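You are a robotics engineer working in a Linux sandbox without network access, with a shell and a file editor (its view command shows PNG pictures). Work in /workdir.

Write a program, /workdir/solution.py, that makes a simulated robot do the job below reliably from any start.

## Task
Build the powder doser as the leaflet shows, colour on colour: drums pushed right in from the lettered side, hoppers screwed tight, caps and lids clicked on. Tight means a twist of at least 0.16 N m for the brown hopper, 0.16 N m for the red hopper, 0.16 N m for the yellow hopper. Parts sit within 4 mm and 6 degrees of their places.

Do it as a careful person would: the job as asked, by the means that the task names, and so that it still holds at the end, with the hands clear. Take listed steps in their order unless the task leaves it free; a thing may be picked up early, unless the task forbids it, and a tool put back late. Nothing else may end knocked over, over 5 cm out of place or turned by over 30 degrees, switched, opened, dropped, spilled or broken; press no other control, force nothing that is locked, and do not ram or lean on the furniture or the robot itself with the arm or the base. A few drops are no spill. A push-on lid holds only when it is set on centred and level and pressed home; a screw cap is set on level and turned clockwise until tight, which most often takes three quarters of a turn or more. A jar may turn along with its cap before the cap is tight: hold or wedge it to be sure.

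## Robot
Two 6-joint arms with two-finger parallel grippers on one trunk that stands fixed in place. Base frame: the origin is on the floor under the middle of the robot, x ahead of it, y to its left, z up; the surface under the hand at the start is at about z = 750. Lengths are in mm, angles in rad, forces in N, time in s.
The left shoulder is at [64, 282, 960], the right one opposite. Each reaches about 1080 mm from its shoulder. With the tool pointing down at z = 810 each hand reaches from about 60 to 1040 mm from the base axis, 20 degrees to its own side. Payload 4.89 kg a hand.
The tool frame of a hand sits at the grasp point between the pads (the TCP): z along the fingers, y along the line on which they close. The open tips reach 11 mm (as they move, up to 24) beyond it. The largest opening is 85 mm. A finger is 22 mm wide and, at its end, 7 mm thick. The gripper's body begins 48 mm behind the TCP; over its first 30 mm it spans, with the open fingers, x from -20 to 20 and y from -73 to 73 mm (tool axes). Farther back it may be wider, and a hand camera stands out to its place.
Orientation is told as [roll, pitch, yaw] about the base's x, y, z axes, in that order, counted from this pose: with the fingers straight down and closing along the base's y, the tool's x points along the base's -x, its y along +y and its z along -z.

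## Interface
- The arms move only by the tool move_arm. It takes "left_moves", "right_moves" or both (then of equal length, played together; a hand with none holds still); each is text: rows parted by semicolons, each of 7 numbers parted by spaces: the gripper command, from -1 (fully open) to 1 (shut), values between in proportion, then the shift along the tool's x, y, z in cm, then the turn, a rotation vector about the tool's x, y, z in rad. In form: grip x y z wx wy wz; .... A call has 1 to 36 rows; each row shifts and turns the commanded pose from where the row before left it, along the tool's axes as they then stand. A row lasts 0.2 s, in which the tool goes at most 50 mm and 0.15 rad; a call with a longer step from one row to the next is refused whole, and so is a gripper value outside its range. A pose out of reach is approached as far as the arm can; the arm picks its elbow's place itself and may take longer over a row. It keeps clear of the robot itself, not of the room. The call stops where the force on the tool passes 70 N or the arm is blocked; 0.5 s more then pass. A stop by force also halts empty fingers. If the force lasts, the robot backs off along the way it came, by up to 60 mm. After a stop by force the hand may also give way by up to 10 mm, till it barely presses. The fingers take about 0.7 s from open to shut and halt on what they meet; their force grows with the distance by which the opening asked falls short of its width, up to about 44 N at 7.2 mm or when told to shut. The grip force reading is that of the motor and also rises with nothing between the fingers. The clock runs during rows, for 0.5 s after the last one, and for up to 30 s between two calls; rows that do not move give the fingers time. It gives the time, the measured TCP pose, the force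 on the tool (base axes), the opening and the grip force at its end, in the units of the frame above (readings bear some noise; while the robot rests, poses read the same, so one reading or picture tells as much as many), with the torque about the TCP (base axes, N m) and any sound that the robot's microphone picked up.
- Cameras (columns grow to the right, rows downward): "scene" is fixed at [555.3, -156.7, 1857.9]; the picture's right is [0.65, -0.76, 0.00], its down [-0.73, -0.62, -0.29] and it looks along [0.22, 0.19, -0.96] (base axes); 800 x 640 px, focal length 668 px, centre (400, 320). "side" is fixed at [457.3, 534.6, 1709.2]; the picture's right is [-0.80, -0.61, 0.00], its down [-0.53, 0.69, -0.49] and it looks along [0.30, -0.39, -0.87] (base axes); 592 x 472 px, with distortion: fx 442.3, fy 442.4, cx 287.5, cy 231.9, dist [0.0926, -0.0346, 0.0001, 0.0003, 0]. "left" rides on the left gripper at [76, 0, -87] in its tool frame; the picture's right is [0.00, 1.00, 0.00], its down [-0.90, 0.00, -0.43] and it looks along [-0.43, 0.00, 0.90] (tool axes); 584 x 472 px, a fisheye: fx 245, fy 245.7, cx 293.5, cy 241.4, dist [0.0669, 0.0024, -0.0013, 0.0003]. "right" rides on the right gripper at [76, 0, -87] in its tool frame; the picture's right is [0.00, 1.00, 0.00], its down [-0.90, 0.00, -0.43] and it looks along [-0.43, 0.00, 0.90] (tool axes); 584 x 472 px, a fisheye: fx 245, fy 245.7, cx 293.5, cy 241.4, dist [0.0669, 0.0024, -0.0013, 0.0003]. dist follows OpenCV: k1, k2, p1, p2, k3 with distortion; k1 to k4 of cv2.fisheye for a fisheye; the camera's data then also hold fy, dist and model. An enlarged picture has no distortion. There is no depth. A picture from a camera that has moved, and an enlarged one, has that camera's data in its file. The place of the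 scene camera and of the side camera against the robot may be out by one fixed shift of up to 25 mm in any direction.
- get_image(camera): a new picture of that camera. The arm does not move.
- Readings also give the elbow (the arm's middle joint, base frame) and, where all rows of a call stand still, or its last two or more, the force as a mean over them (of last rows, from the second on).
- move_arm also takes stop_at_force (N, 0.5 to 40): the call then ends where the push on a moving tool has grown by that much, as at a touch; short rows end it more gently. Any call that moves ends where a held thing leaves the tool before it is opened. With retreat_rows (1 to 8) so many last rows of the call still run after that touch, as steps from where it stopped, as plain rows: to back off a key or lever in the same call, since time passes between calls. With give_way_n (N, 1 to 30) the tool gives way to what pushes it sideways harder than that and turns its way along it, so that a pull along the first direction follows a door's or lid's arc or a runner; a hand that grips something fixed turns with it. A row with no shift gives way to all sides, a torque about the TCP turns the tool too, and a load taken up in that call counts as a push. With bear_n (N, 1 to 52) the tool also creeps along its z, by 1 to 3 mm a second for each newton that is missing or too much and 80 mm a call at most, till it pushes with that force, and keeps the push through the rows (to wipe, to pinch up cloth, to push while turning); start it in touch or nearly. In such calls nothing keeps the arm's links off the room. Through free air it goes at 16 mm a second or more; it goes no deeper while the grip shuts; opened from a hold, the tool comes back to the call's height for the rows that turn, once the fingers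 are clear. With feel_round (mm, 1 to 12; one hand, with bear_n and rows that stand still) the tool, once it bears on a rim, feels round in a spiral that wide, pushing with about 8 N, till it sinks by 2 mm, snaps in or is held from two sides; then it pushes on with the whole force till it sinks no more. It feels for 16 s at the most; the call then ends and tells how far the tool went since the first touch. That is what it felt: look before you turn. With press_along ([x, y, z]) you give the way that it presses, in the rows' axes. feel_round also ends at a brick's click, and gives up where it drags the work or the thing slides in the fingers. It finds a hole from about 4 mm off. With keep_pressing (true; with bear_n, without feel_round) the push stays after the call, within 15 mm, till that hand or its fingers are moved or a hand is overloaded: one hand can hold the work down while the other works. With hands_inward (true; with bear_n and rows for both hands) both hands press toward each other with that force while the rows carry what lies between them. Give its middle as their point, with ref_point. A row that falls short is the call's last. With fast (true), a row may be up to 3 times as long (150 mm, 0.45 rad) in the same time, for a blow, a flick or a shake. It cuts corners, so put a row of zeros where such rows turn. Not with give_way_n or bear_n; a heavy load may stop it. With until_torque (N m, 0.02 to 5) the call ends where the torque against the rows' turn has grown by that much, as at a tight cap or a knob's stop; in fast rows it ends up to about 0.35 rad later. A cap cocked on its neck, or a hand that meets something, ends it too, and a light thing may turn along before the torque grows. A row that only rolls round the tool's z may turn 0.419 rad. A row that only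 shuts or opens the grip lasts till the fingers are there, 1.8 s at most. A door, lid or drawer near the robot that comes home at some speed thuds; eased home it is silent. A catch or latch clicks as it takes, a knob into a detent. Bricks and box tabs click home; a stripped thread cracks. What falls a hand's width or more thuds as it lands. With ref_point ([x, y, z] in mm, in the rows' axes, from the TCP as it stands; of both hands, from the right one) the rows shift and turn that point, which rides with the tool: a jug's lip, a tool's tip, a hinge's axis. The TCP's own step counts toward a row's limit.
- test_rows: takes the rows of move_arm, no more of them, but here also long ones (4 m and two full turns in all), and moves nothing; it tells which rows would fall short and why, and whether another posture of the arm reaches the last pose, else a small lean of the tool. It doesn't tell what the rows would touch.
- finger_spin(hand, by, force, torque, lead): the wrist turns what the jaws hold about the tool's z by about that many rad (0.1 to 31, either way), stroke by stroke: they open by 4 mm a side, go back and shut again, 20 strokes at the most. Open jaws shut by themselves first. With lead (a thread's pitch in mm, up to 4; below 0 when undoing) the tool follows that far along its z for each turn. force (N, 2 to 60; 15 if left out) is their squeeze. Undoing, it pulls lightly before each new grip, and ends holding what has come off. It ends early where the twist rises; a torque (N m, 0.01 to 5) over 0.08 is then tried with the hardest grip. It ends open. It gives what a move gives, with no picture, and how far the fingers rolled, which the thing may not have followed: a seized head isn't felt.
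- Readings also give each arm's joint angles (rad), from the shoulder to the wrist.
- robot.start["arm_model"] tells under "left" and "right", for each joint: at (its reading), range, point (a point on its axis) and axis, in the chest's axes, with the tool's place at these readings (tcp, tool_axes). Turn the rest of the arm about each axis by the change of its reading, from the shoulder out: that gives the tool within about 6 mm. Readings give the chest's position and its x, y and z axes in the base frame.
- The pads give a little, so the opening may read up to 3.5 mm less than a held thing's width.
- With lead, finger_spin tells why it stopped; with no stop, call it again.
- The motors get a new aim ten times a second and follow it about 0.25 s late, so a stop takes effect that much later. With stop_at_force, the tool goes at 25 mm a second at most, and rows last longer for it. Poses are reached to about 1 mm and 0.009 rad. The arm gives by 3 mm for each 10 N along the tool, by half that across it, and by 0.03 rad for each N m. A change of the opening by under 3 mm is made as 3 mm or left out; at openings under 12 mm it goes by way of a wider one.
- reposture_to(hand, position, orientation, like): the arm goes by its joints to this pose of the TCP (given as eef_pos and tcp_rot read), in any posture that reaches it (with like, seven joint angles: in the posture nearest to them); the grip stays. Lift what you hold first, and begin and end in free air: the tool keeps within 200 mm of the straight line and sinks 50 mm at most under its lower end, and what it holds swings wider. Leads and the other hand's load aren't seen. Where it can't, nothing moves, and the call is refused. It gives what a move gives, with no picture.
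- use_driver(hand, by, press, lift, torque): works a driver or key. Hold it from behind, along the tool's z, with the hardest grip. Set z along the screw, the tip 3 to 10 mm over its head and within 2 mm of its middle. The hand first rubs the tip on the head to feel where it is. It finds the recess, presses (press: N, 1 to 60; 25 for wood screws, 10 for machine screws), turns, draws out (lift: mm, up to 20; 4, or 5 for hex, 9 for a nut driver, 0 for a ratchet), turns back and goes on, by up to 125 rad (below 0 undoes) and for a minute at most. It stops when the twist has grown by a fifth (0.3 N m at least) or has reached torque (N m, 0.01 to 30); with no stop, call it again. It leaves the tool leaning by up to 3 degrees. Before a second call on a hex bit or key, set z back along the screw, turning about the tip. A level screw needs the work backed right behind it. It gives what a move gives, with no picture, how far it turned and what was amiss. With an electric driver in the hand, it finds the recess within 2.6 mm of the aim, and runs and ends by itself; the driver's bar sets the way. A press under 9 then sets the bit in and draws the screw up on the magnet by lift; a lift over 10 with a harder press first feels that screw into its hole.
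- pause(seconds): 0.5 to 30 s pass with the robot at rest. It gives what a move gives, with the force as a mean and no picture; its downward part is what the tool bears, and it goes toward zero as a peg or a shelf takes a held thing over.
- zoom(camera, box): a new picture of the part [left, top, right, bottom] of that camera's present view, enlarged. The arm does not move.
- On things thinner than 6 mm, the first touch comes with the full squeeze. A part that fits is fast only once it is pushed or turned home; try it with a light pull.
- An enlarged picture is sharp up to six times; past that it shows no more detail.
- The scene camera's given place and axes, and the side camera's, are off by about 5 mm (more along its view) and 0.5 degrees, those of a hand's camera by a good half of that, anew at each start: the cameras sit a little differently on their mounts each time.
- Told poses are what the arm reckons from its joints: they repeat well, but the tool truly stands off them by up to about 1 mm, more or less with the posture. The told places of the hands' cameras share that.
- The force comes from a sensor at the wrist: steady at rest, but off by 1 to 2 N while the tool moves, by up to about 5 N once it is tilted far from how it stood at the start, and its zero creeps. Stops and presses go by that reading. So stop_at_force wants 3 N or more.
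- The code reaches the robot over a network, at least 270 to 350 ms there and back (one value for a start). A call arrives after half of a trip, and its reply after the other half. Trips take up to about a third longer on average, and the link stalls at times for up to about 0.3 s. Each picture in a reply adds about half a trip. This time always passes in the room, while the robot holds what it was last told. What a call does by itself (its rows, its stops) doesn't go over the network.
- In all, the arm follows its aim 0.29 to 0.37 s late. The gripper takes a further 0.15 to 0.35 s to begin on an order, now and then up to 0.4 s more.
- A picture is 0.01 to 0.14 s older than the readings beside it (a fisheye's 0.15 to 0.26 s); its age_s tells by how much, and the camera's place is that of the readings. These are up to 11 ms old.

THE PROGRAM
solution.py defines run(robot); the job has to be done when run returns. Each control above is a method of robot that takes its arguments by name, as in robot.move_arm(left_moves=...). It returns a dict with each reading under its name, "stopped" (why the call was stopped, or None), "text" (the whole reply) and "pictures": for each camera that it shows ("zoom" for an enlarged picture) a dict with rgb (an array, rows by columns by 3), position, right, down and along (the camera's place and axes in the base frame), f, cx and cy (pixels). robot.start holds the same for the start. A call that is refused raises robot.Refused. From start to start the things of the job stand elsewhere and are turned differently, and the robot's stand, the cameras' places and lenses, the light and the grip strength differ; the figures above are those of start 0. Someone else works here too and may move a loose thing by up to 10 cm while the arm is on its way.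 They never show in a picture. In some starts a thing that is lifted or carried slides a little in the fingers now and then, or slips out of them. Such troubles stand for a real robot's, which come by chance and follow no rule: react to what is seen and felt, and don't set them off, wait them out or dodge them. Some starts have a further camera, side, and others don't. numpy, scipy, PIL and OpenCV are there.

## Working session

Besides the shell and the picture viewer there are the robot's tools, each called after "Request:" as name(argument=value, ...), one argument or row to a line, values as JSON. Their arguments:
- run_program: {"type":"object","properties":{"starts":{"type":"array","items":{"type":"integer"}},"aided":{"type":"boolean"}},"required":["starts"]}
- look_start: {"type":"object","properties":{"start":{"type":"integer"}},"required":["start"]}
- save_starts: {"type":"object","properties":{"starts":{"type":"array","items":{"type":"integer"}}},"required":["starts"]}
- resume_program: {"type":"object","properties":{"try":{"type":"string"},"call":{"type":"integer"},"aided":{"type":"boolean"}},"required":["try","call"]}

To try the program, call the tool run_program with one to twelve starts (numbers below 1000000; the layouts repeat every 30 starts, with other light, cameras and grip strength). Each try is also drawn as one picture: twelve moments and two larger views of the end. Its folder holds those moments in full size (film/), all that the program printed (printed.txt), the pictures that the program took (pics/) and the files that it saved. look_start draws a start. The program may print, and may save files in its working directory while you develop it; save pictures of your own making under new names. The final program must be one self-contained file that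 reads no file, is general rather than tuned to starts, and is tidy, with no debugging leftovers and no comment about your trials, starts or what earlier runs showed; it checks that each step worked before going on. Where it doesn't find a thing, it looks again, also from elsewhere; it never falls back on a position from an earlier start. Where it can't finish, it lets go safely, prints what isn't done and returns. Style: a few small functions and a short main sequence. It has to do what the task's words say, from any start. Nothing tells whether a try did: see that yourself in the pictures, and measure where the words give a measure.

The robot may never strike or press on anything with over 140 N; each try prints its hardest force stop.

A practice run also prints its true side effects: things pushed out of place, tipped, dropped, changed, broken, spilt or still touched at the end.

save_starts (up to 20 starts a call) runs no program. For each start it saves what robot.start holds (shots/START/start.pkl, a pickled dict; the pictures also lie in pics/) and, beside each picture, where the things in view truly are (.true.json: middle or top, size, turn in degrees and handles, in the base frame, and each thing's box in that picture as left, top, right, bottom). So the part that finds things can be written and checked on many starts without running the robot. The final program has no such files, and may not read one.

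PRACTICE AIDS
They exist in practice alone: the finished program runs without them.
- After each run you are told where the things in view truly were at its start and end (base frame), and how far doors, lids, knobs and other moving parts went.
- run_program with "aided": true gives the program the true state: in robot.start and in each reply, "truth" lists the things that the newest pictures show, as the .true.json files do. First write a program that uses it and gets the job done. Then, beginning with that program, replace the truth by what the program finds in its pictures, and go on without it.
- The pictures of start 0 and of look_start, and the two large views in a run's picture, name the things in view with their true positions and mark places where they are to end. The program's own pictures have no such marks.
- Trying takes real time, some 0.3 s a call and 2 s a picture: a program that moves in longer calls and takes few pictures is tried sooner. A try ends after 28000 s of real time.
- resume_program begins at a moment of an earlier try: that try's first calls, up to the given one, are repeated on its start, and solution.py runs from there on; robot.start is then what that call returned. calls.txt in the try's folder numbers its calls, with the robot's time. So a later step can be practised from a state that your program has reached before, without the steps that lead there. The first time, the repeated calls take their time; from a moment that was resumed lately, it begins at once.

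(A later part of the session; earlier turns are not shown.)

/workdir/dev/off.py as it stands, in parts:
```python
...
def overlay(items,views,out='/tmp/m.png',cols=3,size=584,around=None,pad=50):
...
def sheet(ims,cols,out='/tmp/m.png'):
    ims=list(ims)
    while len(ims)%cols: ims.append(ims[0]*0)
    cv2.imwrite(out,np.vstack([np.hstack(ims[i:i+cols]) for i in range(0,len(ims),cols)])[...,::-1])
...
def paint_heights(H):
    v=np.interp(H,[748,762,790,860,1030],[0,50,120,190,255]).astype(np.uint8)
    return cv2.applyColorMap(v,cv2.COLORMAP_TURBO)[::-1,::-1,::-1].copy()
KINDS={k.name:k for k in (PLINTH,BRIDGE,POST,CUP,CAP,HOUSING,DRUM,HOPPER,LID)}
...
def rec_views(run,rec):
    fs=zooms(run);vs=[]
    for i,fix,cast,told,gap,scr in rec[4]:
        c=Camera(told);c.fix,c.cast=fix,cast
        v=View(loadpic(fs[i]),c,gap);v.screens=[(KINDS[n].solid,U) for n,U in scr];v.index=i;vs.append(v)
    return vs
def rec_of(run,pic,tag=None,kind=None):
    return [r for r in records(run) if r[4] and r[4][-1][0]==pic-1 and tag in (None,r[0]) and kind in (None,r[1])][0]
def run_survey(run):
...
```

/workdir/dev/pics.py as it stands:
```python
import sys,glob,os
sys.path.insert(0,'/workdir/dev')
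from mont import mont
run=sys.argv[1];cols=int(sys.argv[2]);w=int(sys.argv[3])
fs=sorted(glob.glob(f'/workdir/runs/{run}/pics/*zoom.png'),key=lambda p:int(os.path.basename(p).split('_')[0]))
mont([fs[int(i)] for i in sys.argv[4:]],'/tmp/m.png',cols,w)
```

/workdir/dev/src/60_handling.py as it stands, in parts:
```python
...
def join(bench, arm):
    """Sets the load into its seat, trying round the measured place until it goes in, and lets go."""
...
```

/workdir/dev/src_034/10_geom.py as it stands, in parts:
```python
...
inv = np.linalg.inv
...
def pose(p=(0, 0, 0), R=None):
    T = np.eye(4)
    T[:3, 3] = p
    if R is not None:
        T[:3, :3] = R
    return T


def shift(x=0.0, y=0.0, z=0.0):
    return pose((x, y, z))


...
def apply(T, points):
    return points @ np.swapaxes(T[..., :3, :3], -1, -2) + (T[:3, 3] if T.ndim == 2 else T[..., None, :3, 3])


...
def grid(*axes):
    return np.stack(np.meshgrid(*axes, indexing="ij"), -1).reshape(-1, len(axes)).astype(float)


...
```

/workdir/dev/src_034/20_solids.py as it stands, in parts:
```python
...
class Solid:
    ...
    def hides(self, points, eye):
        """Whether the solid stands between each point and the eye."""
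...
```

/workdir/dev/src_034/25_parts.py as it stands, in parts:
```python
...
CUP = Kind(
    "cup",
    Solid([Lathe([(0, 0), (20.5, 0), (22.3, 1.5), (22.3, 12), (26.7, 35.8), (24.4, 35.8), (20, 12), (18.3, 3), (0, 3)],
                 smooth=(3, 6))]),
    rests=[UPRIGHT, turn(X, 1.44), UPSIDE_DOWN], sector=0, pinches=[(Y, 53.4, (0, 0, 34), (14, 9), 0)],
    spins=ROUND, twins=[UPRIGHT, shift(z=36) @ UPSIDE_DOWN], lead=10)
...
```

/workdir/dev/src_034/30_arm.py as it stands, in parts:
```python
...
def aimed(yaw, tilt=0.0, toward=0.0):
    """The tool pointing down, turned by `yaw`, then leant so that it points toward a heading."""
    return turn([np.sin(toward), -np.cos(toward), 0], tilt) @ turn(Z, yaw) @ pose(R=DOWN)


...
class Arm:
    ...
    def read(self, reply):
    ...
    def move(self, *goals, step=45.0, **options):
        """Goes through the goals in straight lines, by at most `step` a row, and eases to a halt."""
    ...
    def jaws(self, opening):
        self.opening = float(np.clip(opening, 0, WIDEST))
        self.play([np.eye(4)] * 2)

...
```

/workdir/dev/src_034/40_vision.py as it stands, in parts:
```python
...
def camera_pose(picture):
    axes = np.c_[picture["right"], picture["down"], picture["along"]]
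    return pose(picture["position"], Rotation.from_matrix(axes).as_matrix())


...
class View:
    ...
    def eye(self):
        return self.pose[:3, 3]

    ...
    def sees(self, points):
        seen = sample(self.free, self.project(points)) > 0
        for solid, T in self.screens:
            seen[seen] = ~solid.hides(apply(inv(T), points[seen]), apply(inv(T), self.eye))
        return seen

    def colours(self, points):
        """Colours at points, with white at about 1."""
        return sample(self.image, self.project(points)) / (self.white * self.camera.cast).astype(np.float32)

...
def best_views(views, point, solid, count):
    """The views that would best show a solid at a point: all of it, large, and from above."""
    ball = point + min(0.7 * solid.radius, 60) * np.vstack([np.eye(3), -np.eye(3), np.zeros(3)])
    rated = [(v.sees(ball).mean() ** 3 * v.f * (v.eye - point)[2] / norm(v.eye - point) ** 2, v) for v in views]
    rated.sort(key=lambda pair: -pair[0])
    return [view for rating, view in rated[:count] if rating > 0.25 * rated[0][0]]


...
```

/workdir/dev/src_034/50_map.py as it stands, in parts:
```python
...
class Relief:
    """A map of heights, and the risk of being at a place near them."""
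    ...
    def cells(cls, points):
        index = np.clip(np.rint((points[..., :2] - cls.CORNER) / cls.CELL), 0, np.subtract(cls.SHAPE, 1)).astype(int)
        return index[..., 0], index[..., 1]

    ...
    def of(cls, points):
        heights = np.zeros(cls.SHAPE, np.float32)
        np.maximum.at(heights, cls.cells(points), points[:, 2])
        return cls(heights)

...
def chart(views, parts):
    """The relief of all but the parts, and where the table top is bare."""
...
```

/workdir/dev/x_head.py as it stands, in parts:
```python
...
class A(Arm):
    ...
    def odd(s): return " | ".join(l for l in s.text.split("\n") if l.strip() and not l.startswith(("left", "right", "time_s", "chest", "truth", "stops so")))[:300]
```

View /tmp/m.png

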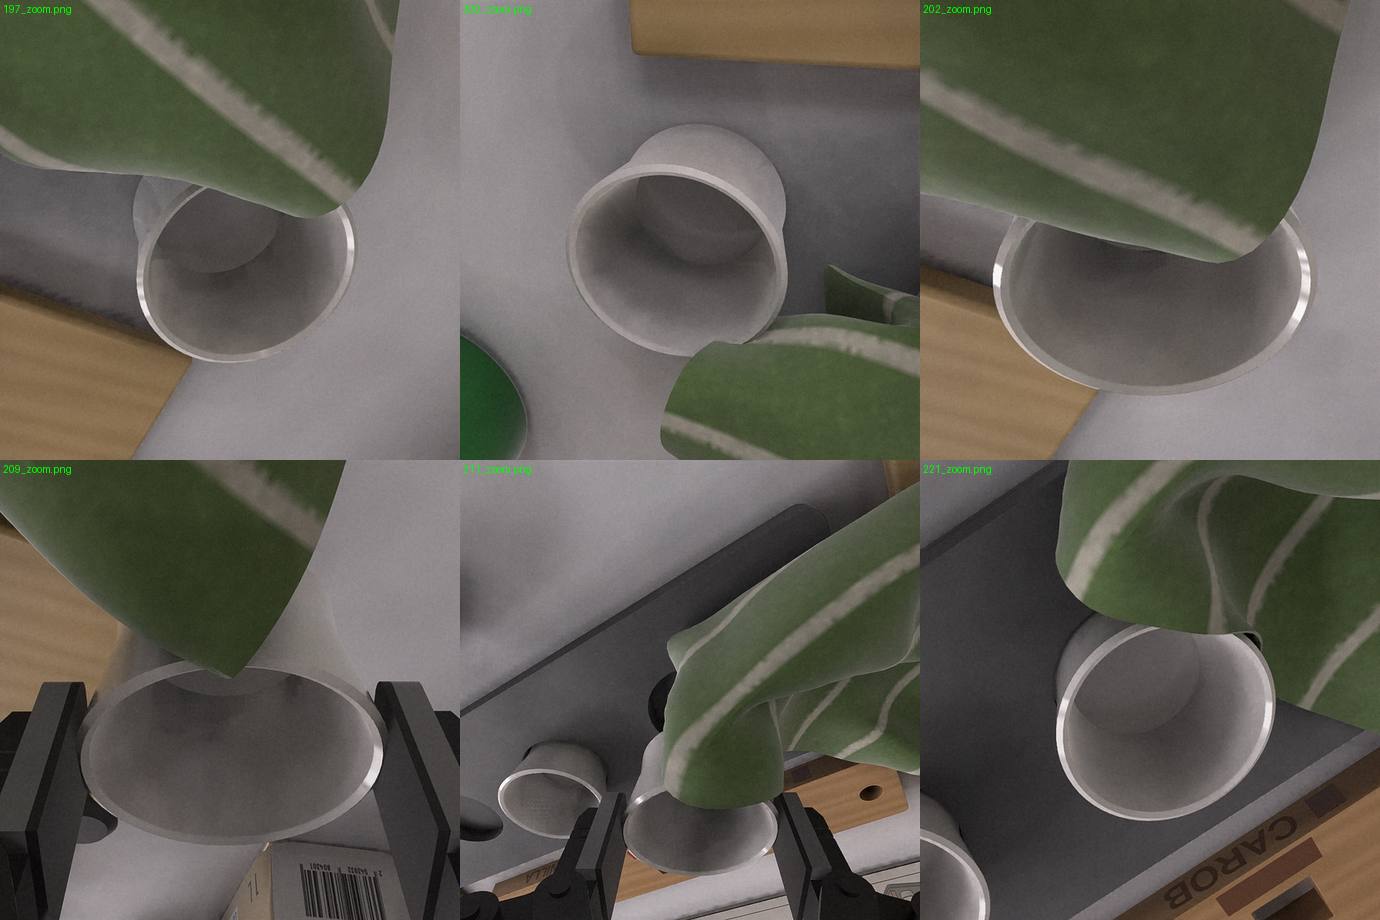

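```bash
cd /workdir; cat > dev/v_chart.py <<'EOF'
# usage: v_chart.py RUN x y half  -> /tmp/m.png (up = +x, left = +y)
exec(open('/workdir/dev/off.py').read())
run=sys.argv[1];x,y,h=map(float,sys.argv[2:5]);G=np.load(f'/workdir/runs/{run}/chart.npz')['ground']
P=[(KINDS[n],T) for n,c,T in pickle.load(open(f'/workdir/runs/{run}/parts.pkl','rb')) if T is not None]
H=Relief.of(np.vstack([apply(T,k.solid.hull) for k,T in P])).heights
(i,k),(j,l)=Relief.cells(np.array([[x-h,y-h],[x+h,y+h]]))
ims=[cv2.resize(paint_heights(A[i:k,j:l]),(600,600),interpolation=cv2.INTER_NEAREST) for A in (G,np.maximum(G,H))]
sheet(ims,2)
if len(sys.argv)>5:
    st=int(h/20)
    for r in G[i:k:st,j:l:st][::-1,::-1]: print(' '.join('%3d'%(v-750) for v in r))
EOF
export OMP_NUM_THREADS=1; python dev/v_chart.py 034_start4 960 540 120 p
```

```text
  0   0   0   0   0   0   0   0   0   0   0   0   0   0   0   0   0   0   0   0
  0   0   0   0   0   0   0   0   0   0   0   0   0   0   0   0   0   0   0   0
  0   0   0   0   0   0   0   0   0   0   0   0   0   0   0   0   0   0   0   0
  0   0   0   0   0   0   0   0   0   0   0   0   0   0   0   0   0   0   0   0
  0   0   0   0   0   0   0   0   0   0   0   0   0   0   0   0   0   0   0   0
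  0   0   0   0   0   0   0   0   0   0   0   0   0   0   0   0   0   0   0   0
  0   0   0   0   0   0   0   0   0   0   0   0   0   0   0   0   0   0   0   0
  0   0   0   0   0   0   0   0   0   0   0   0   0   0  10  10  10  10  10  10
  0   0   0   0   0   0  50  55   0   0   0   0   0   0  10  10  10  10  10  10
  0   0   0   0  40   0   0  55   0   0   0   0   0   0  10  10  10  10  10  10
  0   0   0  25  30   0   0  60   0   0   0   0   0   0  10  10  10  10  10  10
  0   0   0   0   0   0   0  60   0   0   0   0   0   0  10  10  10  10  10  10
  0   0   0   0   0   0  60   0   0   0   0   0   0   0  10  10  10  10  10  10
 45   0   0  45   0   0  60   0   0  50   0   0   0   0  10  10  10  10  10  10
 45   0   0   0  50   0  60   0  45  50   0   0  10  10  10  10  10  10  10  10
  0  50   0  35  55  45  55   0  45   0   0  10  10  10  10  10  10  10  10  10
 30  35   0  40  40  25  20   0   0   0   0   0  10  10  10  10  10  10  10  10
  0  35   0   0  35   0  25   0   0   0   0   0  10  10  10  10  10  10  10  10
  0   0   0   0   0   0   0   0   0   0   0   0   0   0  10  10  10  10  10  10
  0  30   0   0   0   0  30  30   0   0   0   0   0   0  10  10  10  10  10  10
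```

View /tmp/m.png

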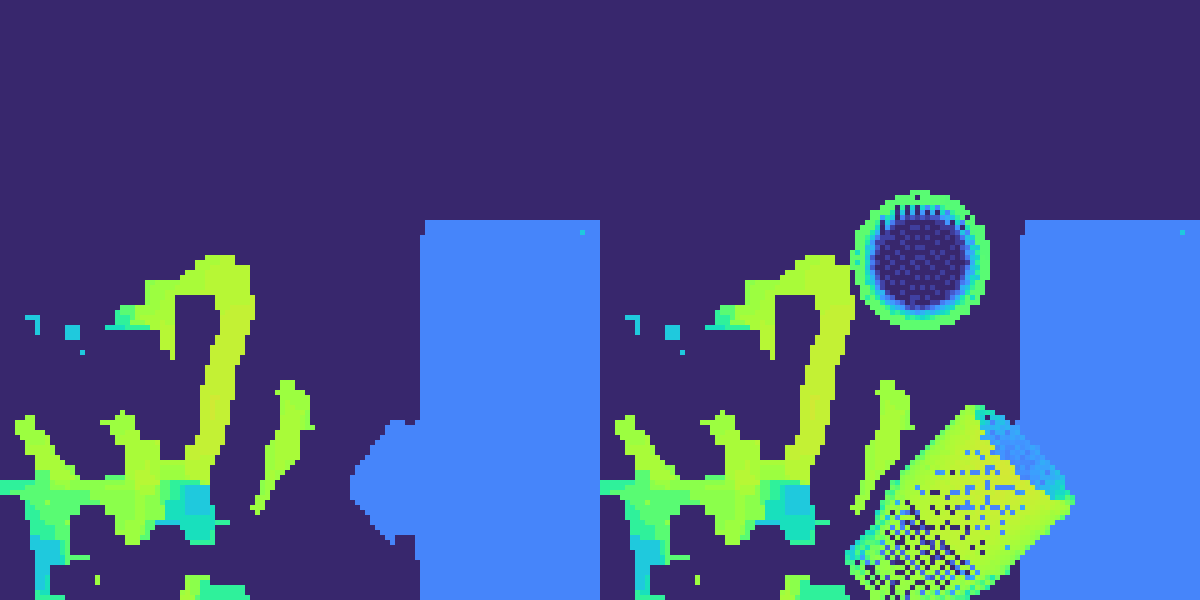

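```bash
cd /workdir; cat > /tmp/t1.py <<'EOF'
exec(open('/workdir/dev/off.py').read())
run='034_start4'
r=rec_of(run,64,'examine');vs=rec_views(run,r);T=r[3];vs+=rec_views(run,rec_of(run,65,'refit'))
sv=run_survey(run)
near=best_views(sv,T[:3,3]+30*Z,CUP.solid,8)
print([v.eye.round() for v in vs+near])
# visual hull of green
P=grid(np.arange(920,1020,2.),np.arange(500,600,2.),np.arange(752,830,2.))
ok=np.ones(len(P),bool)
for v in vs+near:
    c=v.colours(P);seen=v.sees(P);green=(c[:,1]>c[:,2]*1.15)&(c[:,1]>c[:,0]*0.98)
    stripe=(c[:,0]>c[:,2]*1.08)&(c[:,0]<c[:,2]*1.3)
    ok&=~seen|green|stripe|CUP.solid.hides(apply(inv(T),P),apply(inv(T),v.eye))
Q=P[ok];print(T[:3,3])
for x in np.arange(1010,930,-4.): print(int(x),' '.join(('%2d-%2d'%(Q[m,2].min()-750,Q[m,2].max()-750) if (m:=(Q[:,0]==x)&(Q[:,1]==y)).any() else '  .  ') for y in np.arange(584,520,-4.)))
print('    ',' '.join('%5d'%y for y in np.arange(584,520,-4.)))
overlay([(CUP.solid,T)],near[:6],size=400,around=T[:3,3]+20*Z,pad=90)
EOF
export OMP_NUM_THREADS=1; python /tmp/t1.py
```

```text
[array([882., 591., 944.]), array([933., 426., 942.]), array([918., 634., 905.]), array([ 790.,  506., 1089.]), array([ 790.,  365., 1090.]), array([ 707.,  502., 1119.]), array([ 706.,  362., 1123.]), array([ 608.,  501., 1132.]), array([ 609.,  362., 1135.])]Traceback (most recent call last):
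  File "/tmp/t1.py", line 11, in <module>
    c=v.colours(P);seen=v.sees(P);green=(c[:,1]>c[:,2]*1.15)&(c[:,1]>c[:,0]*0.98)
  File "/workdir/dev/src/40_vision.py", line 97, in colours
    return sample(self.image, self.project(points)) / (self.white * self.camera.cast).astype(np.float32)
           ~~~~~~^^^^^^^^^^^^^^^^^^^^^^^^^^^^^^^^^^
  File "/workdir/dev/src/40_vision.py", line 30, in sample
    found = cv2.remap(image, maps, None, cv2.INTER_LINEAR, borderMode=cv2.BORDER_CONSTANT)
cv2.error: OpenCV(4.12.0) /io/opencv/modules/imgproc/src/imgwarp.cpp:1713: error: (-215:Assertion failed) dst.cols < SHRT_MAX && dst.rows < SHRT_MAX && src.cols < SHRT_MAX && src.rows < SHRT_MAX in function 'remap'
```

View /tmp/m.png

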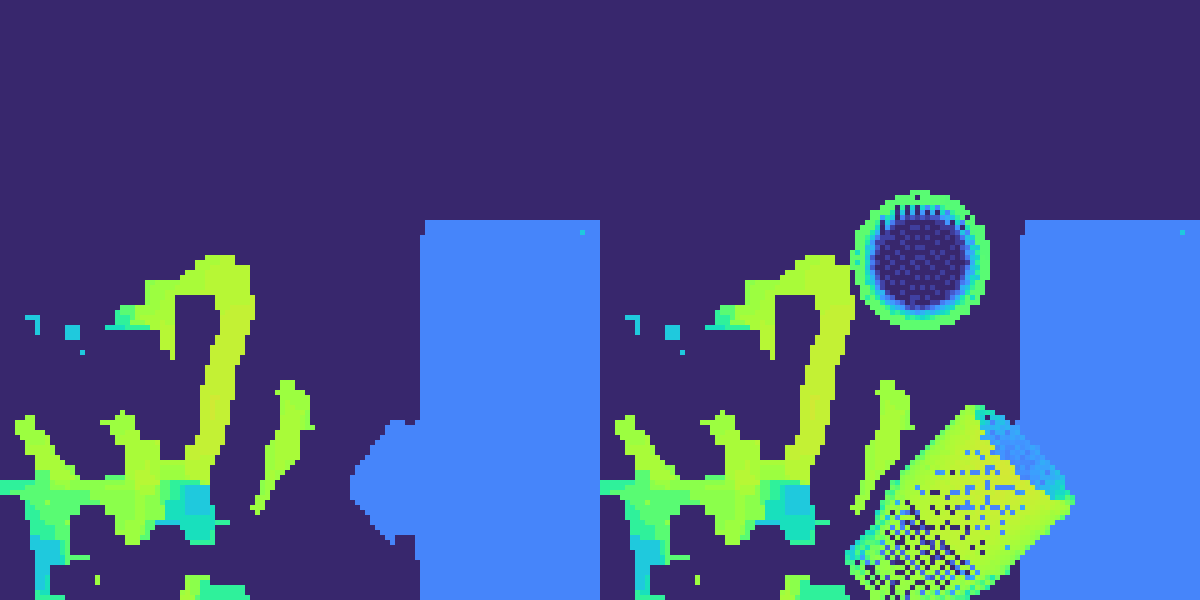

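```bash
cd /workdir; sed -i 's/c=v.colours(P);seen=v.sees(P);/c=v.colours(P.reshape(-1,50,3)).reshape(-1,3);seen=v.behind([]).sees(P.reshape(-1,50,3)).ravel();/' /tmp/t1.py; export OMP_NUM_THREADS=1; python /tmp/t1.py
```

```text
[array([882., 591., 944.]), array([933., 426., 942.]), array([918., 634., 905.]), array([ 790.,  506., 1089.]), array([ 790.,  365., 1090.]), array([ 707.,  502., 1119.]), array([ 706.,  362., 1123.]), array([ 608.,  501., 1132.]), array([ 609.,  362., 1135.])]
[974.72 530.89 749.11]
1010 54-78 58-78 62-78 64-78 72-78   .     .     .     .     .     .     .     .     .     .     .  
1006 56-78 58-78 62-78 68-78  2-78   .     .     .     .     .     .     .     .    2-20   .     .  
1002 60-78 62-78  2-78  2-78  2-78   .     .     .     .     .     .    2-26  2-30  2-32  2-30 12-22
998 64-78  2-78  2-78  6-78   .     .     .     .    2- 6  2- 8  2-32  2-34  2-34  2-30  2-32  2-34
994 74-78  2-78 74-78 78-78   .    2- 2  2- 8  2-12  2-16  2-34  2-30  2-20  2-10  2- 8  2-14  2-20
990  2- 2  2-78 78-78  2- 4  2-10  2-16  2-20  2-24  2-34  2-28  2-12  2- 2  2- 2  2- 2  2-22  2- 2
986  2- 2  2- 6  2-12  2-14  8-20  2-22  2-28  2-30  2-34  2-14  2- 2  2- 2  2- 2  2- 2  2-26  2- 2
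982  2- 2  2- 6  2-12  2-16  2-20  8-26  2-28  2-34  2-24  2- 4  2- 2  2- 2  2- 2  2- 2  2- 2  2- 2
978  2-28  2-32  2-38  2-16  6-22 14-26  4-30  2-34  2-18  2- 2  2- 2  2- 2  2- 2  2- 2  2- 2  2- 2
974  2-40  2-46  2-50  2-52  2-54 10-54 16-52  2-34  2-18  2- 2  2- 2  2- 2  2- 2  2- 2  2-34  2- 2
970  2-44  2-50  2-52  2-56  8-56 12-58 20-56 12-54  2-48  2- 4  2- 2  2- 2  2- 2  2- 2  2- 2  2- 2
966  2-48  2-52  2-56  2-58  6-60 14-62 20-58  2-56 12-48  2- 4  2- 2  2- 2  2- 2  2- 2  2- 2  2- 2
962  2-52  2-54  2-58  2-60  2-64 12-64 20-58 28-62 22-58  2-18  2- 8  2-14  2- 2  2-10  2- 6  2- 6
958  2-54  2-56  2-60  2-62  2-66  4-64 14-68 26-64 38-50 20-32  2-18  2-12  2-16  2-16  2-16  2-14
954  2-58  2-60  2-62  2-66  2-68  2-72 12-60 20-68 34-52   .   24-34 14-24  2-16  2-26  2-20  2-28
950  2-60  2-62  2-66  2-68  2-70  6-74 12-76 18-72 26-52   .     .   34-34 26-34 24-34 24-34 30-34
946  2-64  2-66  2-68  2-70  2-72  4-74 10-78 16-68 22-52 34-40   .     .     .     .     .     .  
942  2-66  2-68  2-70  2-74  2-74  2-78  8-72 14-58 20-52 30-46   .     .     .     .     .     .  
938  2-68  2-70  2-74  2-76  2-72  2-68  2-62  2-58  4-52 24-48   .     .     .     .     .     .  
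934  2-68  2-72  2-76  2-78  2-72  2-78  2-76  2-72  4-54 22-48 30-42   .     .     .     .     .  
       584   580   576   572   568   564   560   556   552   548   544   540   536   532   528   524
```

View /tmp/m.png

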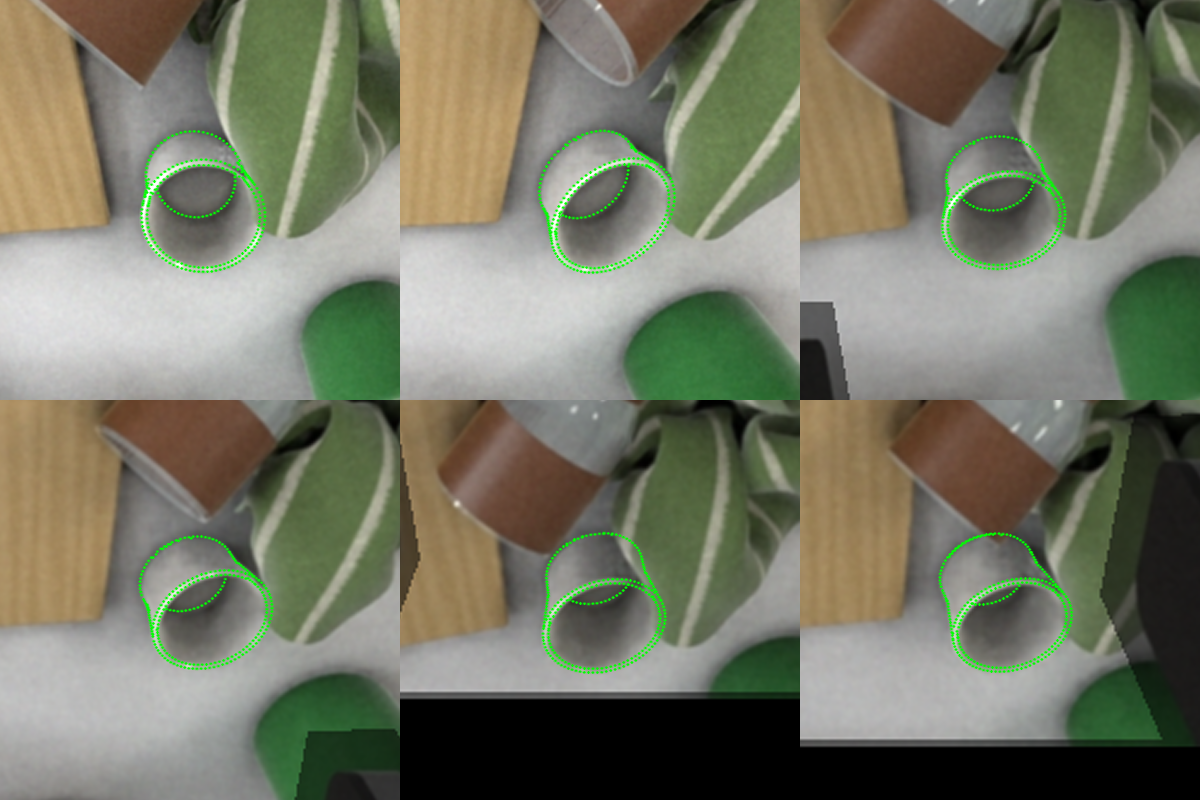

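```bash
cd /workdir; cat dev/x_head.py; sed -n 165,173p runs/034_start4/calls.txt | cut -c1-200; cat dev/mont.py
```

```text
np.set_printoptions(suppress=True, linewidth=200, precision=2)
class A(Arm):
    def __init__(s, robot, name, opening=0):
        s.robot, s.name, s.side = robot, name, 1 if name == "left" else -1
        s.load = None; s.opening = opening; s.snaps = 0
        s.read(robot.pause(seconds=0.5))
    def read(s, r):
        s.text = r["text"]; s.t = r["time_s"]; s.reply = r; Arm.read(s, r)
    def odd(s): return " | ".join(l for l in s.text.split("\n") if l.strip() and not l.startswith(("left", "right", "time_s", "chest", "truth", "stops so")))[:300]
165 352.2 s zoom
166 358.3 s move_arm
167 358.6 s zoom
168 360.1 s move_arm
169 363.5 s move_arm
170 365.9 s move_arm
171 368.2 s move_arm
172 370.6 s move_arm
173 370.9 s zoom
import sys
from PIL import Image, ImageDraw
import os
def mont(files,out,cols=3,w=584):
    ims=[Image.open(f).convert('RGB') for f in files]
    h=int(w*ims[0].height/ims[0].width)
    rows=(len(ims)+cols-1)//cols
    W=Image.new('RGB',(cols*w,rows*h))
    for i,im in enumerate(ims):
        im=im.resize((w,h),Image.LANCZOS);ImageDraw.Draw(im).text((3,3),os.path.basename(files[i]),fill=(0,255,0))
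        W.paste(im,((i%cols)*w,(i//cols)*h))
    W.save(out)
if __name__=='__main__': mont(sys.argv[3:],'/tmp/m.png',int(sys.argv[1]),int(sys.argv[2]))
```

```bash
cd /workdir; cat > dev/x_nap.py <<'EOF'
def run(robot):
    a = A(robot, "left", 64.4)
    sc = robot.get_image(camera="scene")["pictures"]["scene"]
    p = apply(inv(camera_pose(sc)), np.array([950., 545, 790])); u = p[:2] / p[2] * sc["f"] + [sc["cx"], sc["cy"]]
    box = [int(max(u[0] - 60, 0)), int(u[1] - 60), int(max(u[0] - 60, 0) + 120), int(u[1] + 60)]
    def snap(tag):
        robot.zoom(camera="left", box=[122, 20, 462, 360]); print(tag, a.pose[:3, 3], a.gap, a.force, a.odd())
    print(a.pose)
    snap("open"); a.jaws(0); snap("shut")
    for d in ((0, -10, 2), (0, -10, 0), (0, -10, 0), (0, 0, 15), (0, 0, 25), (0, -40, 0)):
        a.move(shift(*d) @ a.pose, step=5); snap(d)
    a.move(shift(0, 0, -30) @ a.pose, step=5); a.jaws(66); a.move(shift(0, 0, 60) @ a.pose, step=10); snap("let go")
EOF
cat dev/src/10_geom.py dev/src/30_arm.py <(sed -n '/^def camera_pose/,/^$/p' dev/src/40_vision.py) dev/x_head.py dev/x_nap.py > solution.py; python -c "compile(open('solution.py').read(),'s','exec')"
```

```text
(no output)
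```

Request:
resume_program(
  try="034_start4",
  call=169,
  aided=true,
)

```text
start 4: the program ran to its end; ended at 392 s after 21 calls; force stops 0; side effects: none; picture: runs/035_start4/film.png
truly, at the start (base frame, mm): doser plinth middle [845.0, 50.0, 758.0], turned -90.0 degrees; doser bridge middle [963.0, 52.0, 758.0], turned -89.0 degrees; beech upright middle [955.0, 265.0, 813.0], turned -90.0 degrees; beech upright middle [955.0, -165.0, 813.0], turned -90.0 degrees; portion cup middle [729.0, 182.0, 768.0], turned 24.0 degrees; brown valve housing middle [706.0, 53.0, 779.0], turned 129.0 degrees; dosing drum middle [778.0, 314.0, 772.0], turned -59.0 degrees; portion cup middle [975.0, 531.0, 768.0], turned 83.0 degrees; red valve housing middle [690.0, -129.0, 779.0], turned -124.0 degrees; dosing drum middle [766.0, -151.0, 772.0], turned -146.0 degrees; portion cup middle [665.0, -317.0, 768.0], turned 91.0 degrees; yellow valve housing middle [748.0, -436.0, 779.0], turned -22.0 degrees; dosing drum middle [755.0, -295.0, 776.0], turned -90.0 degrees; black locking cap middle [981.0, 397.0, 768.0], turned -123.0 degrees; black locking cap middle [1054.0, -240.0, 758.0], turned 125.0 degrees; brown hopper middle [870.0, 517.0, 780.0], turned 135.0 degrees
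truly, at the end (base frame, mm): doser plinth middle [810.0, 50.0, 758.0], turned -90.0 degrees; doser bridge middle [917.0, 51.0, 758.0], turned -89.0 degrees; beech upright middle [950.0, 255.0, 813.0], turned -92.0 degrees; beech upright middle [955.0, -165.0, 813.0], turned -90.0 degrees; portion cup middle [810.0, 50.0, 774.0], turned 36.0 degrees; brown valve housing middle [706.0, 53.0, 779.0], turned 129.0 degrees; dosing drum middle [775.0, 310.0, 772.0], turned -61.0 degrees; portion cup middle [974.0, 461.0, 779.0], turned 84.0 degrees; red valve housing middle [690.0, -129.0, 779.0], turned -124.0 degrees; dosing drum middle [766.0, -151.0, 772.0], turned -146.0 degrees; portion cup middle [665.0, -317.0, 768.0], turned 91.0 degrees; yellow valve housing middle [748.0, -436.0, 779.0], turned -22.0 degrees; dosing drum middle [755.0, -295.0, 776.0], turned -90.0 degrees; black locking cap middle [980.0, 386.0, 768.0], turned -124.0 degrees; black locking cap middle [1054.0, -240.0, 758.0], turned 125.0 degrees; brown hopper middle [872.0, 515.0, 780.0], turned 136.0 degrees
[[ -0.42   0.9    0.12 972.9 ]
 [  0.87   0.44  -0.23 533.9 ]
 [ -0.26   0.01  -0.97 794.4 ]
 [  0.     0.     0.     1.  ]]
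open [972.9 533.9 794.4] 64.8 [ 1.3 -0.3 -0.3] 
shut [972.8 533.8 794.9] 53.6 [ 1.8 -0.3  1.8] 
(0, -10, 2) [972.6 523.9 795.8] 53.6 [ 1.4  0.  -1.2] 
(0, -10, 0) [973.  514.6 796.4] 53.6 [ 0.2  2.3 -0.6] 
(0, -10, 0) [972.8 504.7 796.5] 53.6 [ 1.2  3.2 -0.2] 
(0, 0, 15) [972.9 504.  810.7] 53.6 [ 1.1  0.  -1.4] 
(0, 0, 25) [973.2 503.8 836.3] 53.6 [ 1.2 -0.2 -1.6] 
(0, -40, 0) [973.3 463.3 836.2] 53.6 [ 1.3 -0.1 -0.9] 
let go [972.8 463.5 866. ] 66.5 [ 1.2 -0.3 -0.9]
```

```bash
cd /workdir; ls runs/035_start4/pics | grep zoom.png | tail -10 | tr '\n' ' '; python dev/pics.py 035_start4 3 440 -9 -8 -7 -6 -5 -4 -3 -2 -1
```

```text
208_zoom.png 210_zoom.png 212_zoom.png 214_zoom.png 216_zoom.png 218_zoom.png 220_zoom.png 222_zoom.png 227_zoom.png 
```

View /tmp/m.png

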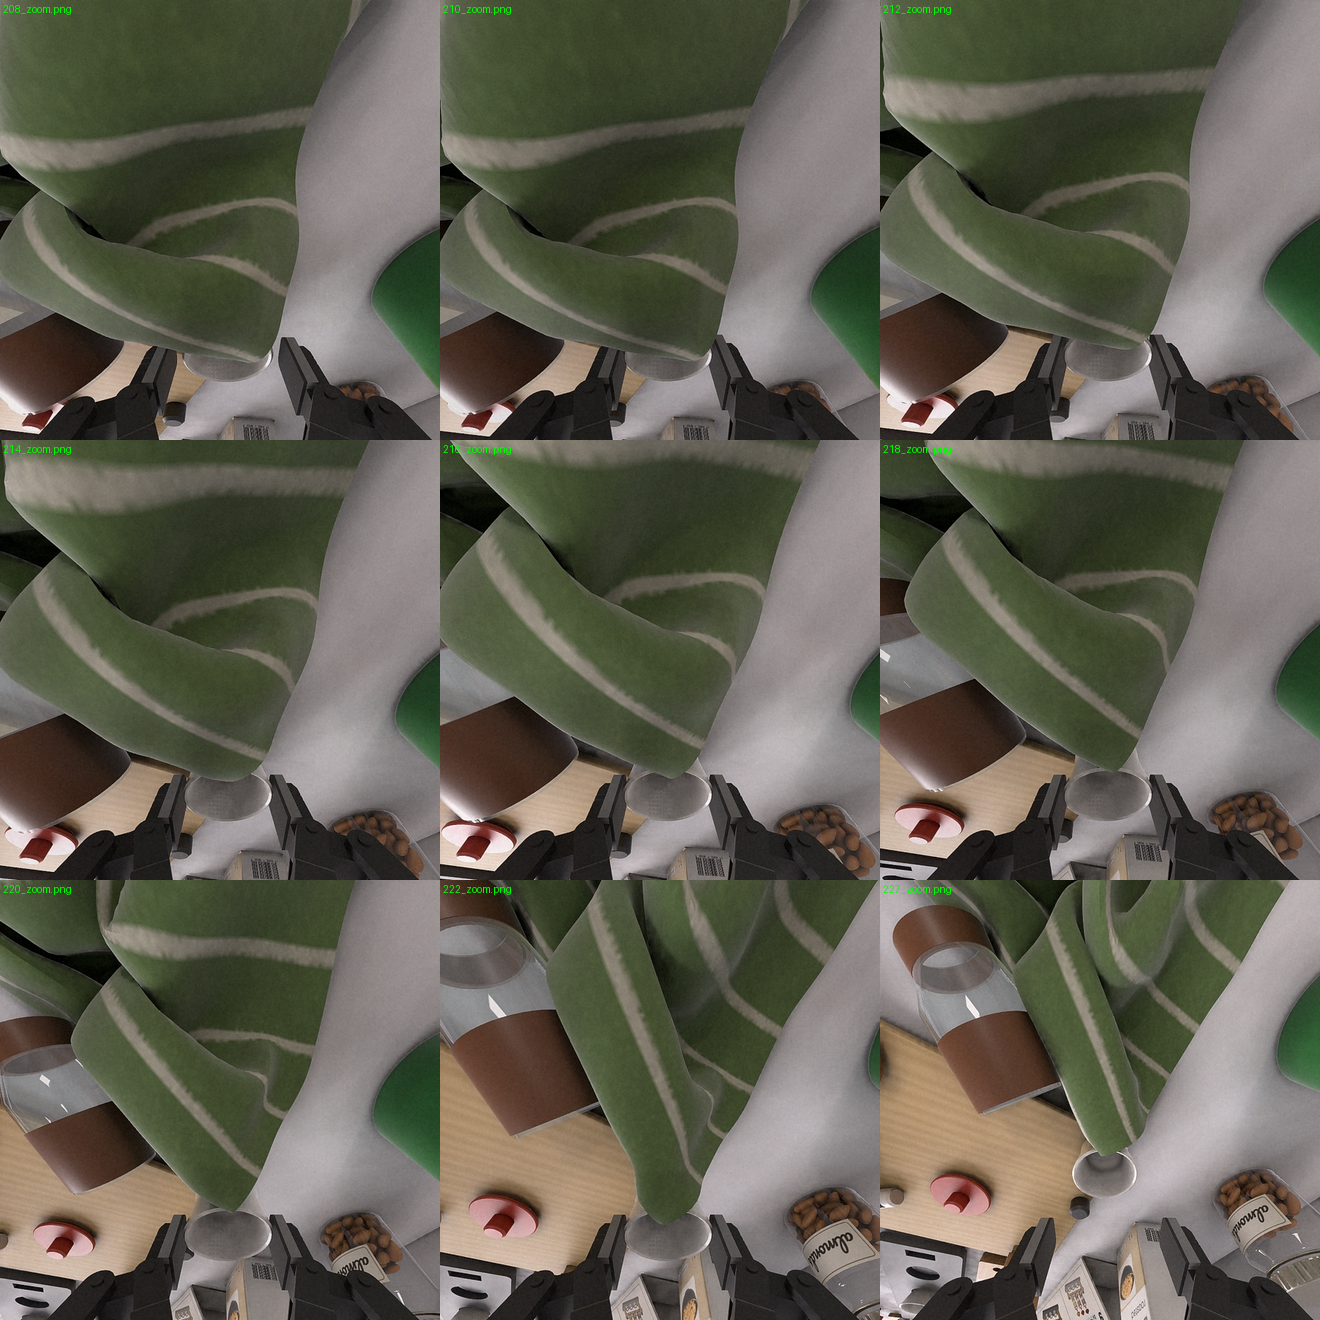

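```bash
cd /workdir; cat > dev/x_nap.py <<'EOF'
def run(robot):
    a = A(robot, "left", 64.4)
    def snap(tag):
        robot.zoom(camera="left", box=[192, 160, 392, 360]); print(tag, a.pose[:3, 3], a.gap, a.force, a.odd())
    start = a.pose
    for tag, off, opening in (("part", (0, 0, 0), 45.5), ("aside", (-8, 0, 0), 0), ("deep", (0, 0, 12), 0), ("plain", (0, 0, 0), 0)):
        a.move(start @ shift(*off), step=5); a.jaws(opening); snap(tag)
        here = a.pose
        a.move(shift(0, -22, 6) @ here, step=5); snap(tag + " moved")
        a.move(here, step=5); a.jaws(64.4); a.move(start, step=5)
EOF
cat dev/src/10_geom.py dev/src/30_arm.py dev/x_head.py dev/x_nap.py > solution.py
```

```text
(no output)
```

Request:
resume_program(
  try="034_start4",
  call=169,
)

```text
start 4: the program ran to its end; ended at 413 s after 33 calls; force stops 0; side effects: none; picture: runs/036_start4/film.png
truly, at the start (base frame, mm): doser plinth middle [845.0, 50.0, 758.0], turned -90.0 degrees; doser bridge middle [963.0, 52.0, 758.0], turned -89.0 degrees; beech upright middle [955.0, 265.0, 813.0], turned -90.0 degrees; beech upright middle [955.0, -165.0, 813.0], turned -90.0 degrees; portion cup middle [729.0, 182.0, 768.0], turned 24.0 degrees; brown valve housing middle [706.0, 53.0, 779.0], turned 129.0 degrees; dosing drum middle [778.0, 314.0, 772.0], turned -59.0 degrees; portion cup middle [975.0, 531.0, 768.0], turned 83.0 degrees; red valve housing middle [690.0, -129.0, 779.0], turned -124.0 degrees; dosing drum middle [766.0, -151.0, 772.0], turned -146.0 degrees; portion cup middle [665.0, -317.0, 768.0], turned 91.0 degrees; yellow valve housing middle [748.0, -436.0, 779.0], turned -22.0 degrees; dosing drum middle [755.0, -295.0,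 776.0], turned -90.0 degrees; black locking cap middle [981.0, 397.0, 768.0], turned -123.0 degrees; black locking cap middle [1054.0, -240.0, 758.0], turned 125.0 degrees; brown hopper middle [870.0, 517.0, 780.0], turned 135.0 degrees
truly, at the end (base frame, mm): doser plinth middle [810.0, 50.0, 758.0], turned -90.0 degrees; doser bridge middle [917.0, 51.0, 758.0], turned -89.0 degrees; beech upright middle [953.0, 261.0, 813.0], turned -90.0 degrees; beech upright middle [955.0, -165.0, 813.0], turned -90.0 degrees; portion cup middle [810.0, 50.0, 774.0], turned 36.0 degrees; brown valve housing middle [706.0, 53.0, 779.0], turned 129.0 degrees; dosing drum middle [777.0, 312.0, 772.0], turned -60.0 degrees; portion cup middle [976.0, 526.0, 768.0], turned 83.0 degrees; red valve housing middle [690.0, -129.0, 779.0], turned -124.0 degrees; dosing drum middle [766.0, -151.0, 772.0], turned -146.0 degrees; portion cup middle [665.0, -317.0, 768.0], turned 91.0 degrees; yellow valve housing middle [748.0, -436.0, 779.0], turned -22.0 degrees; dosing drum middle [755.0, -295.0, 776.0], turned -90.0 degrees; black locking cap middle [981.0, 392.0, 768.0], turned -123.0 degrees; black locking cap middle [1054.0, -240.0, 758.0], turned 125.0 degrees; brown hopper middle [871.0, 516.0, 780.0], turned 136.0 degrees
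part [972.7 533.8 794.8] 53.6 [1.7 0.2 2. ] 
part moved [973.2 512.7 800.3] 53.6 [ 2.1  2.6 -1.5] 
aside [976.5 526.7 796.3] 53.6 [ 0.7 -0.1 -0.7] 
aside moved [976.  506.2 801.6] 53.6 [ 1.6  2.1 -1.7] 
deep [974.5 530.6 782.6] 53.6 [ 0.8 -0.5 -0.4] 
deep moved [974.8 509.6 789.8] 53.6 [ 1.   1.9 -1.2] 
plain [972.5 534.1 794.8] 53.6 [ 1.3  0.1 -0.6] 
plain moved [972.6 513.3 800.9] 53.6 [ 1.   1.9 -0.6]
```

```bash
cd /workdir; python dev/pics.py 036_start4 4 330 -8 -6 -4 -2 -7 -5 -3 -1
```

```text
(no output)
```

View /tmp/m.png

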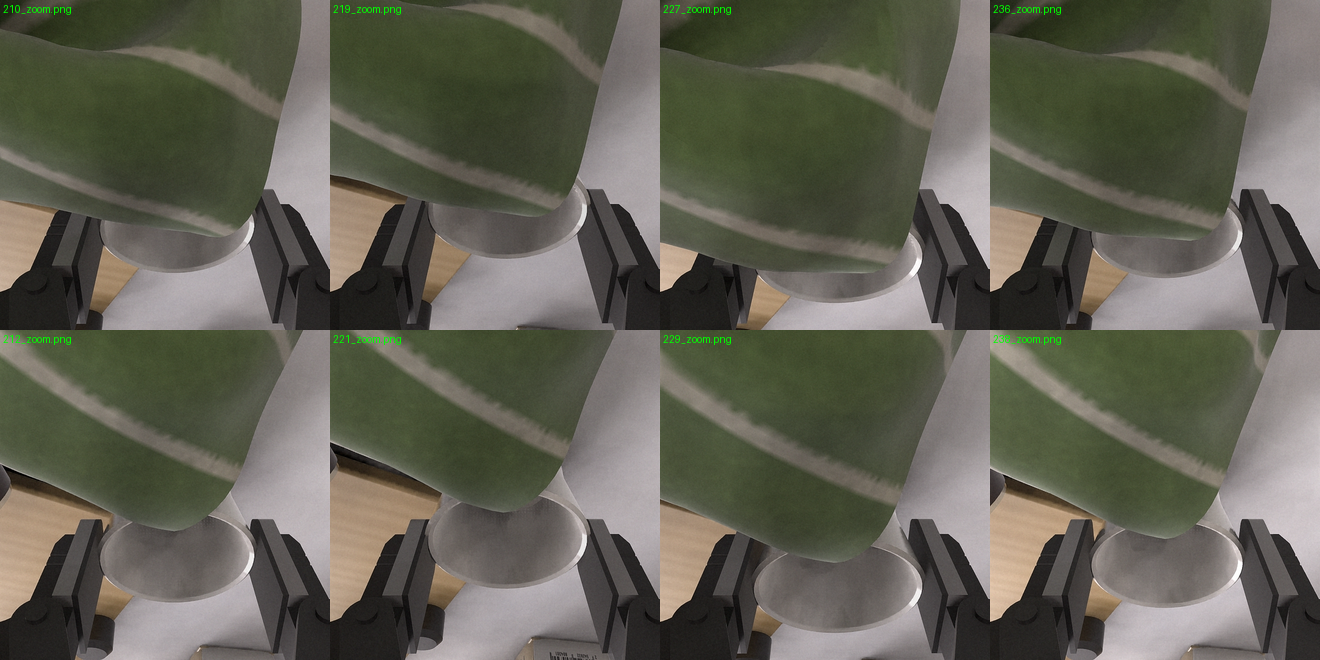

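```bash
cd /workdir; cat > dev/x_nap.py <<'EOF'
def run(robot):
    a = A(robot, "left", 64.4)
    def snap(tag):
        robot.zoom(camera="left", box=[152, 90, 432, 370]); print(tag, a.pose[:3, 3], a.gap, a.force, a.odd())
    snap("start")
    for _ in range(3):
        a.move(shift(12, -5, 0) @ a.pose if _ else shift(13, 4, 0) @ a.pose, step=3); snap("pushed")
    a.move(shift(0, 0, 60) @ a.pose, step=10); snap("up")
    p = np.array([975., 540, 790])
    for yaw in (0, -1.2):
        T = pose(p) @ aimed(yaw, 0.7, 0.6) ; T = T @ shift(-20, 0, -70)
        a.move(T, step=20); robot.zoom(camera="left", box=[202, 180, 382, 360]); print(a.pose[:3, 3], a.odd())
EOF
cat dev/src/10_geom.py dev/src/30_arm.py dev/x_head.py dev/x_nap.py > solution.py
```

```text
(no output)
```

Request:
resume_program(
  try="034_start4",
  call=169,
)

```text
start 4: the program ran to its end; ended at 383 s after 14 calls; force stops 0; side effects: none; picture: runs/037_start4/film.png
truly, at the start (base frame, mm): doser plinth middle [845.0, 50.0, 758.0], turned -90.0 degrees; doser bridge middle [963.0, 52.0, 758.0], turned -89.0 degrees; beech upright middle [955.0, 265.0, 813.0], turned -90.0 degrees; beech upright middle [955.0, -165.0, 813.0], turned -90.0 degrees; portion cup middle [729.0, 182.0, 768.0], turned 24.0 degrees; brown valve housing middle [706.0, 53.0, 779.0], turned 129.0 degrees; dosing drum middle [778.0, 314.0, 772.0], turned -59.0 degrees; portion cup middle [975.0, 531.0, 768.0], turned 83.0 degrees; red valve housing middle [690.0, -129.0, 779.0], turned -124.0 degrees; dosing drum middle [766.0, -151.0, 772.0], turned -146.0 degrees; portion cup middle [665.0, -317.0, 768.0], turned 91.0 degrees; yellow valve housing middle [748.0, -436.0, 779.0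], turned -22.0 degrees; dosing drum middle [755.0, -295.0, 776.0], turned -90.0 degrees; black locking cap middle [981.0, 397.0, 768.0], turned -123.0 degrees; black locking cap middle [1054.0, -240.0, 758.0], turned 125.0 degrees; brown hopper middle [870.0, 517.0, 780.0], turned 135.0 degrees
truly, at the end (base frame, mm): doser plinth middle [810.0, 50.0, 758.0], turned -90.0 degrees; doser bridge middle [917.0, 51.0, 758.0], turned -89.0 degrees; beech upright middle [955.0, 265.0, 813.0], turned -90.0 degrees; beech upright middle [955.0, -165.0, 813.0], turned -90.0 degrees; portion cup middle [810.0, 50.0, 774.0], turned 36.0 degrees; brown valve housing middle [706.0, 53.0, 779.0], turned 129.0 degrees; dosing drum middle [778.0, 314.0, 772.0], turned -59.0 degrees; portion cup middle [992.0, 536.0, 768.0], turned 94.0 degrees; red valve housing middle [690.0, -129.0, 779.0], turned -124.0 degrees; dosing drum middle [766.0, -151.0, 772.0], turned -146.0 degrees; portion cup middle [665.0, -317.0, 768.0], turned 91.0 degrees; yellow valve housing middle [748.0, -436.0, 779.0], turned -22.0 degrees; dosing drum middle [755.0, -295.0, 776.0], turned -90.0 degrees; black locking cap middle [981.0, 397.0, 768.0], turned -123.0 degrees; black locking cap middle [1054.0, -240.0, 758.0], turned 125.0 degrees; brown hopper middle [870.0, 517.0, 780.0], turned 135.0 degrees
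start [972.9 533.9 794.4] 64.8 [ 1.3 -0.3 -0.3] 
pushed [985.9 537.5 793.8] 64.8 [ 0.9 -0.3 -0.9] 
pushed [997.9 533.2 794.6] 64.8 [ 1.1 -0.4 -0.4] 
pushed [1000.7  530.3  794.4] 64.8 [ 1.3 -0.2 -0.6] 
up [998.7 530.2 828.2] 64.8 [ 1.6 -0.4 -0.7] 
[954.4 512.1 854.9] 
[946.5 496.2 840. ]
```

```bash
cd /workdir; python dev/pics.py 037_start4 4 350 -7 -6 -5 -4 -3 -2 -1
```

```text
(no output)
```

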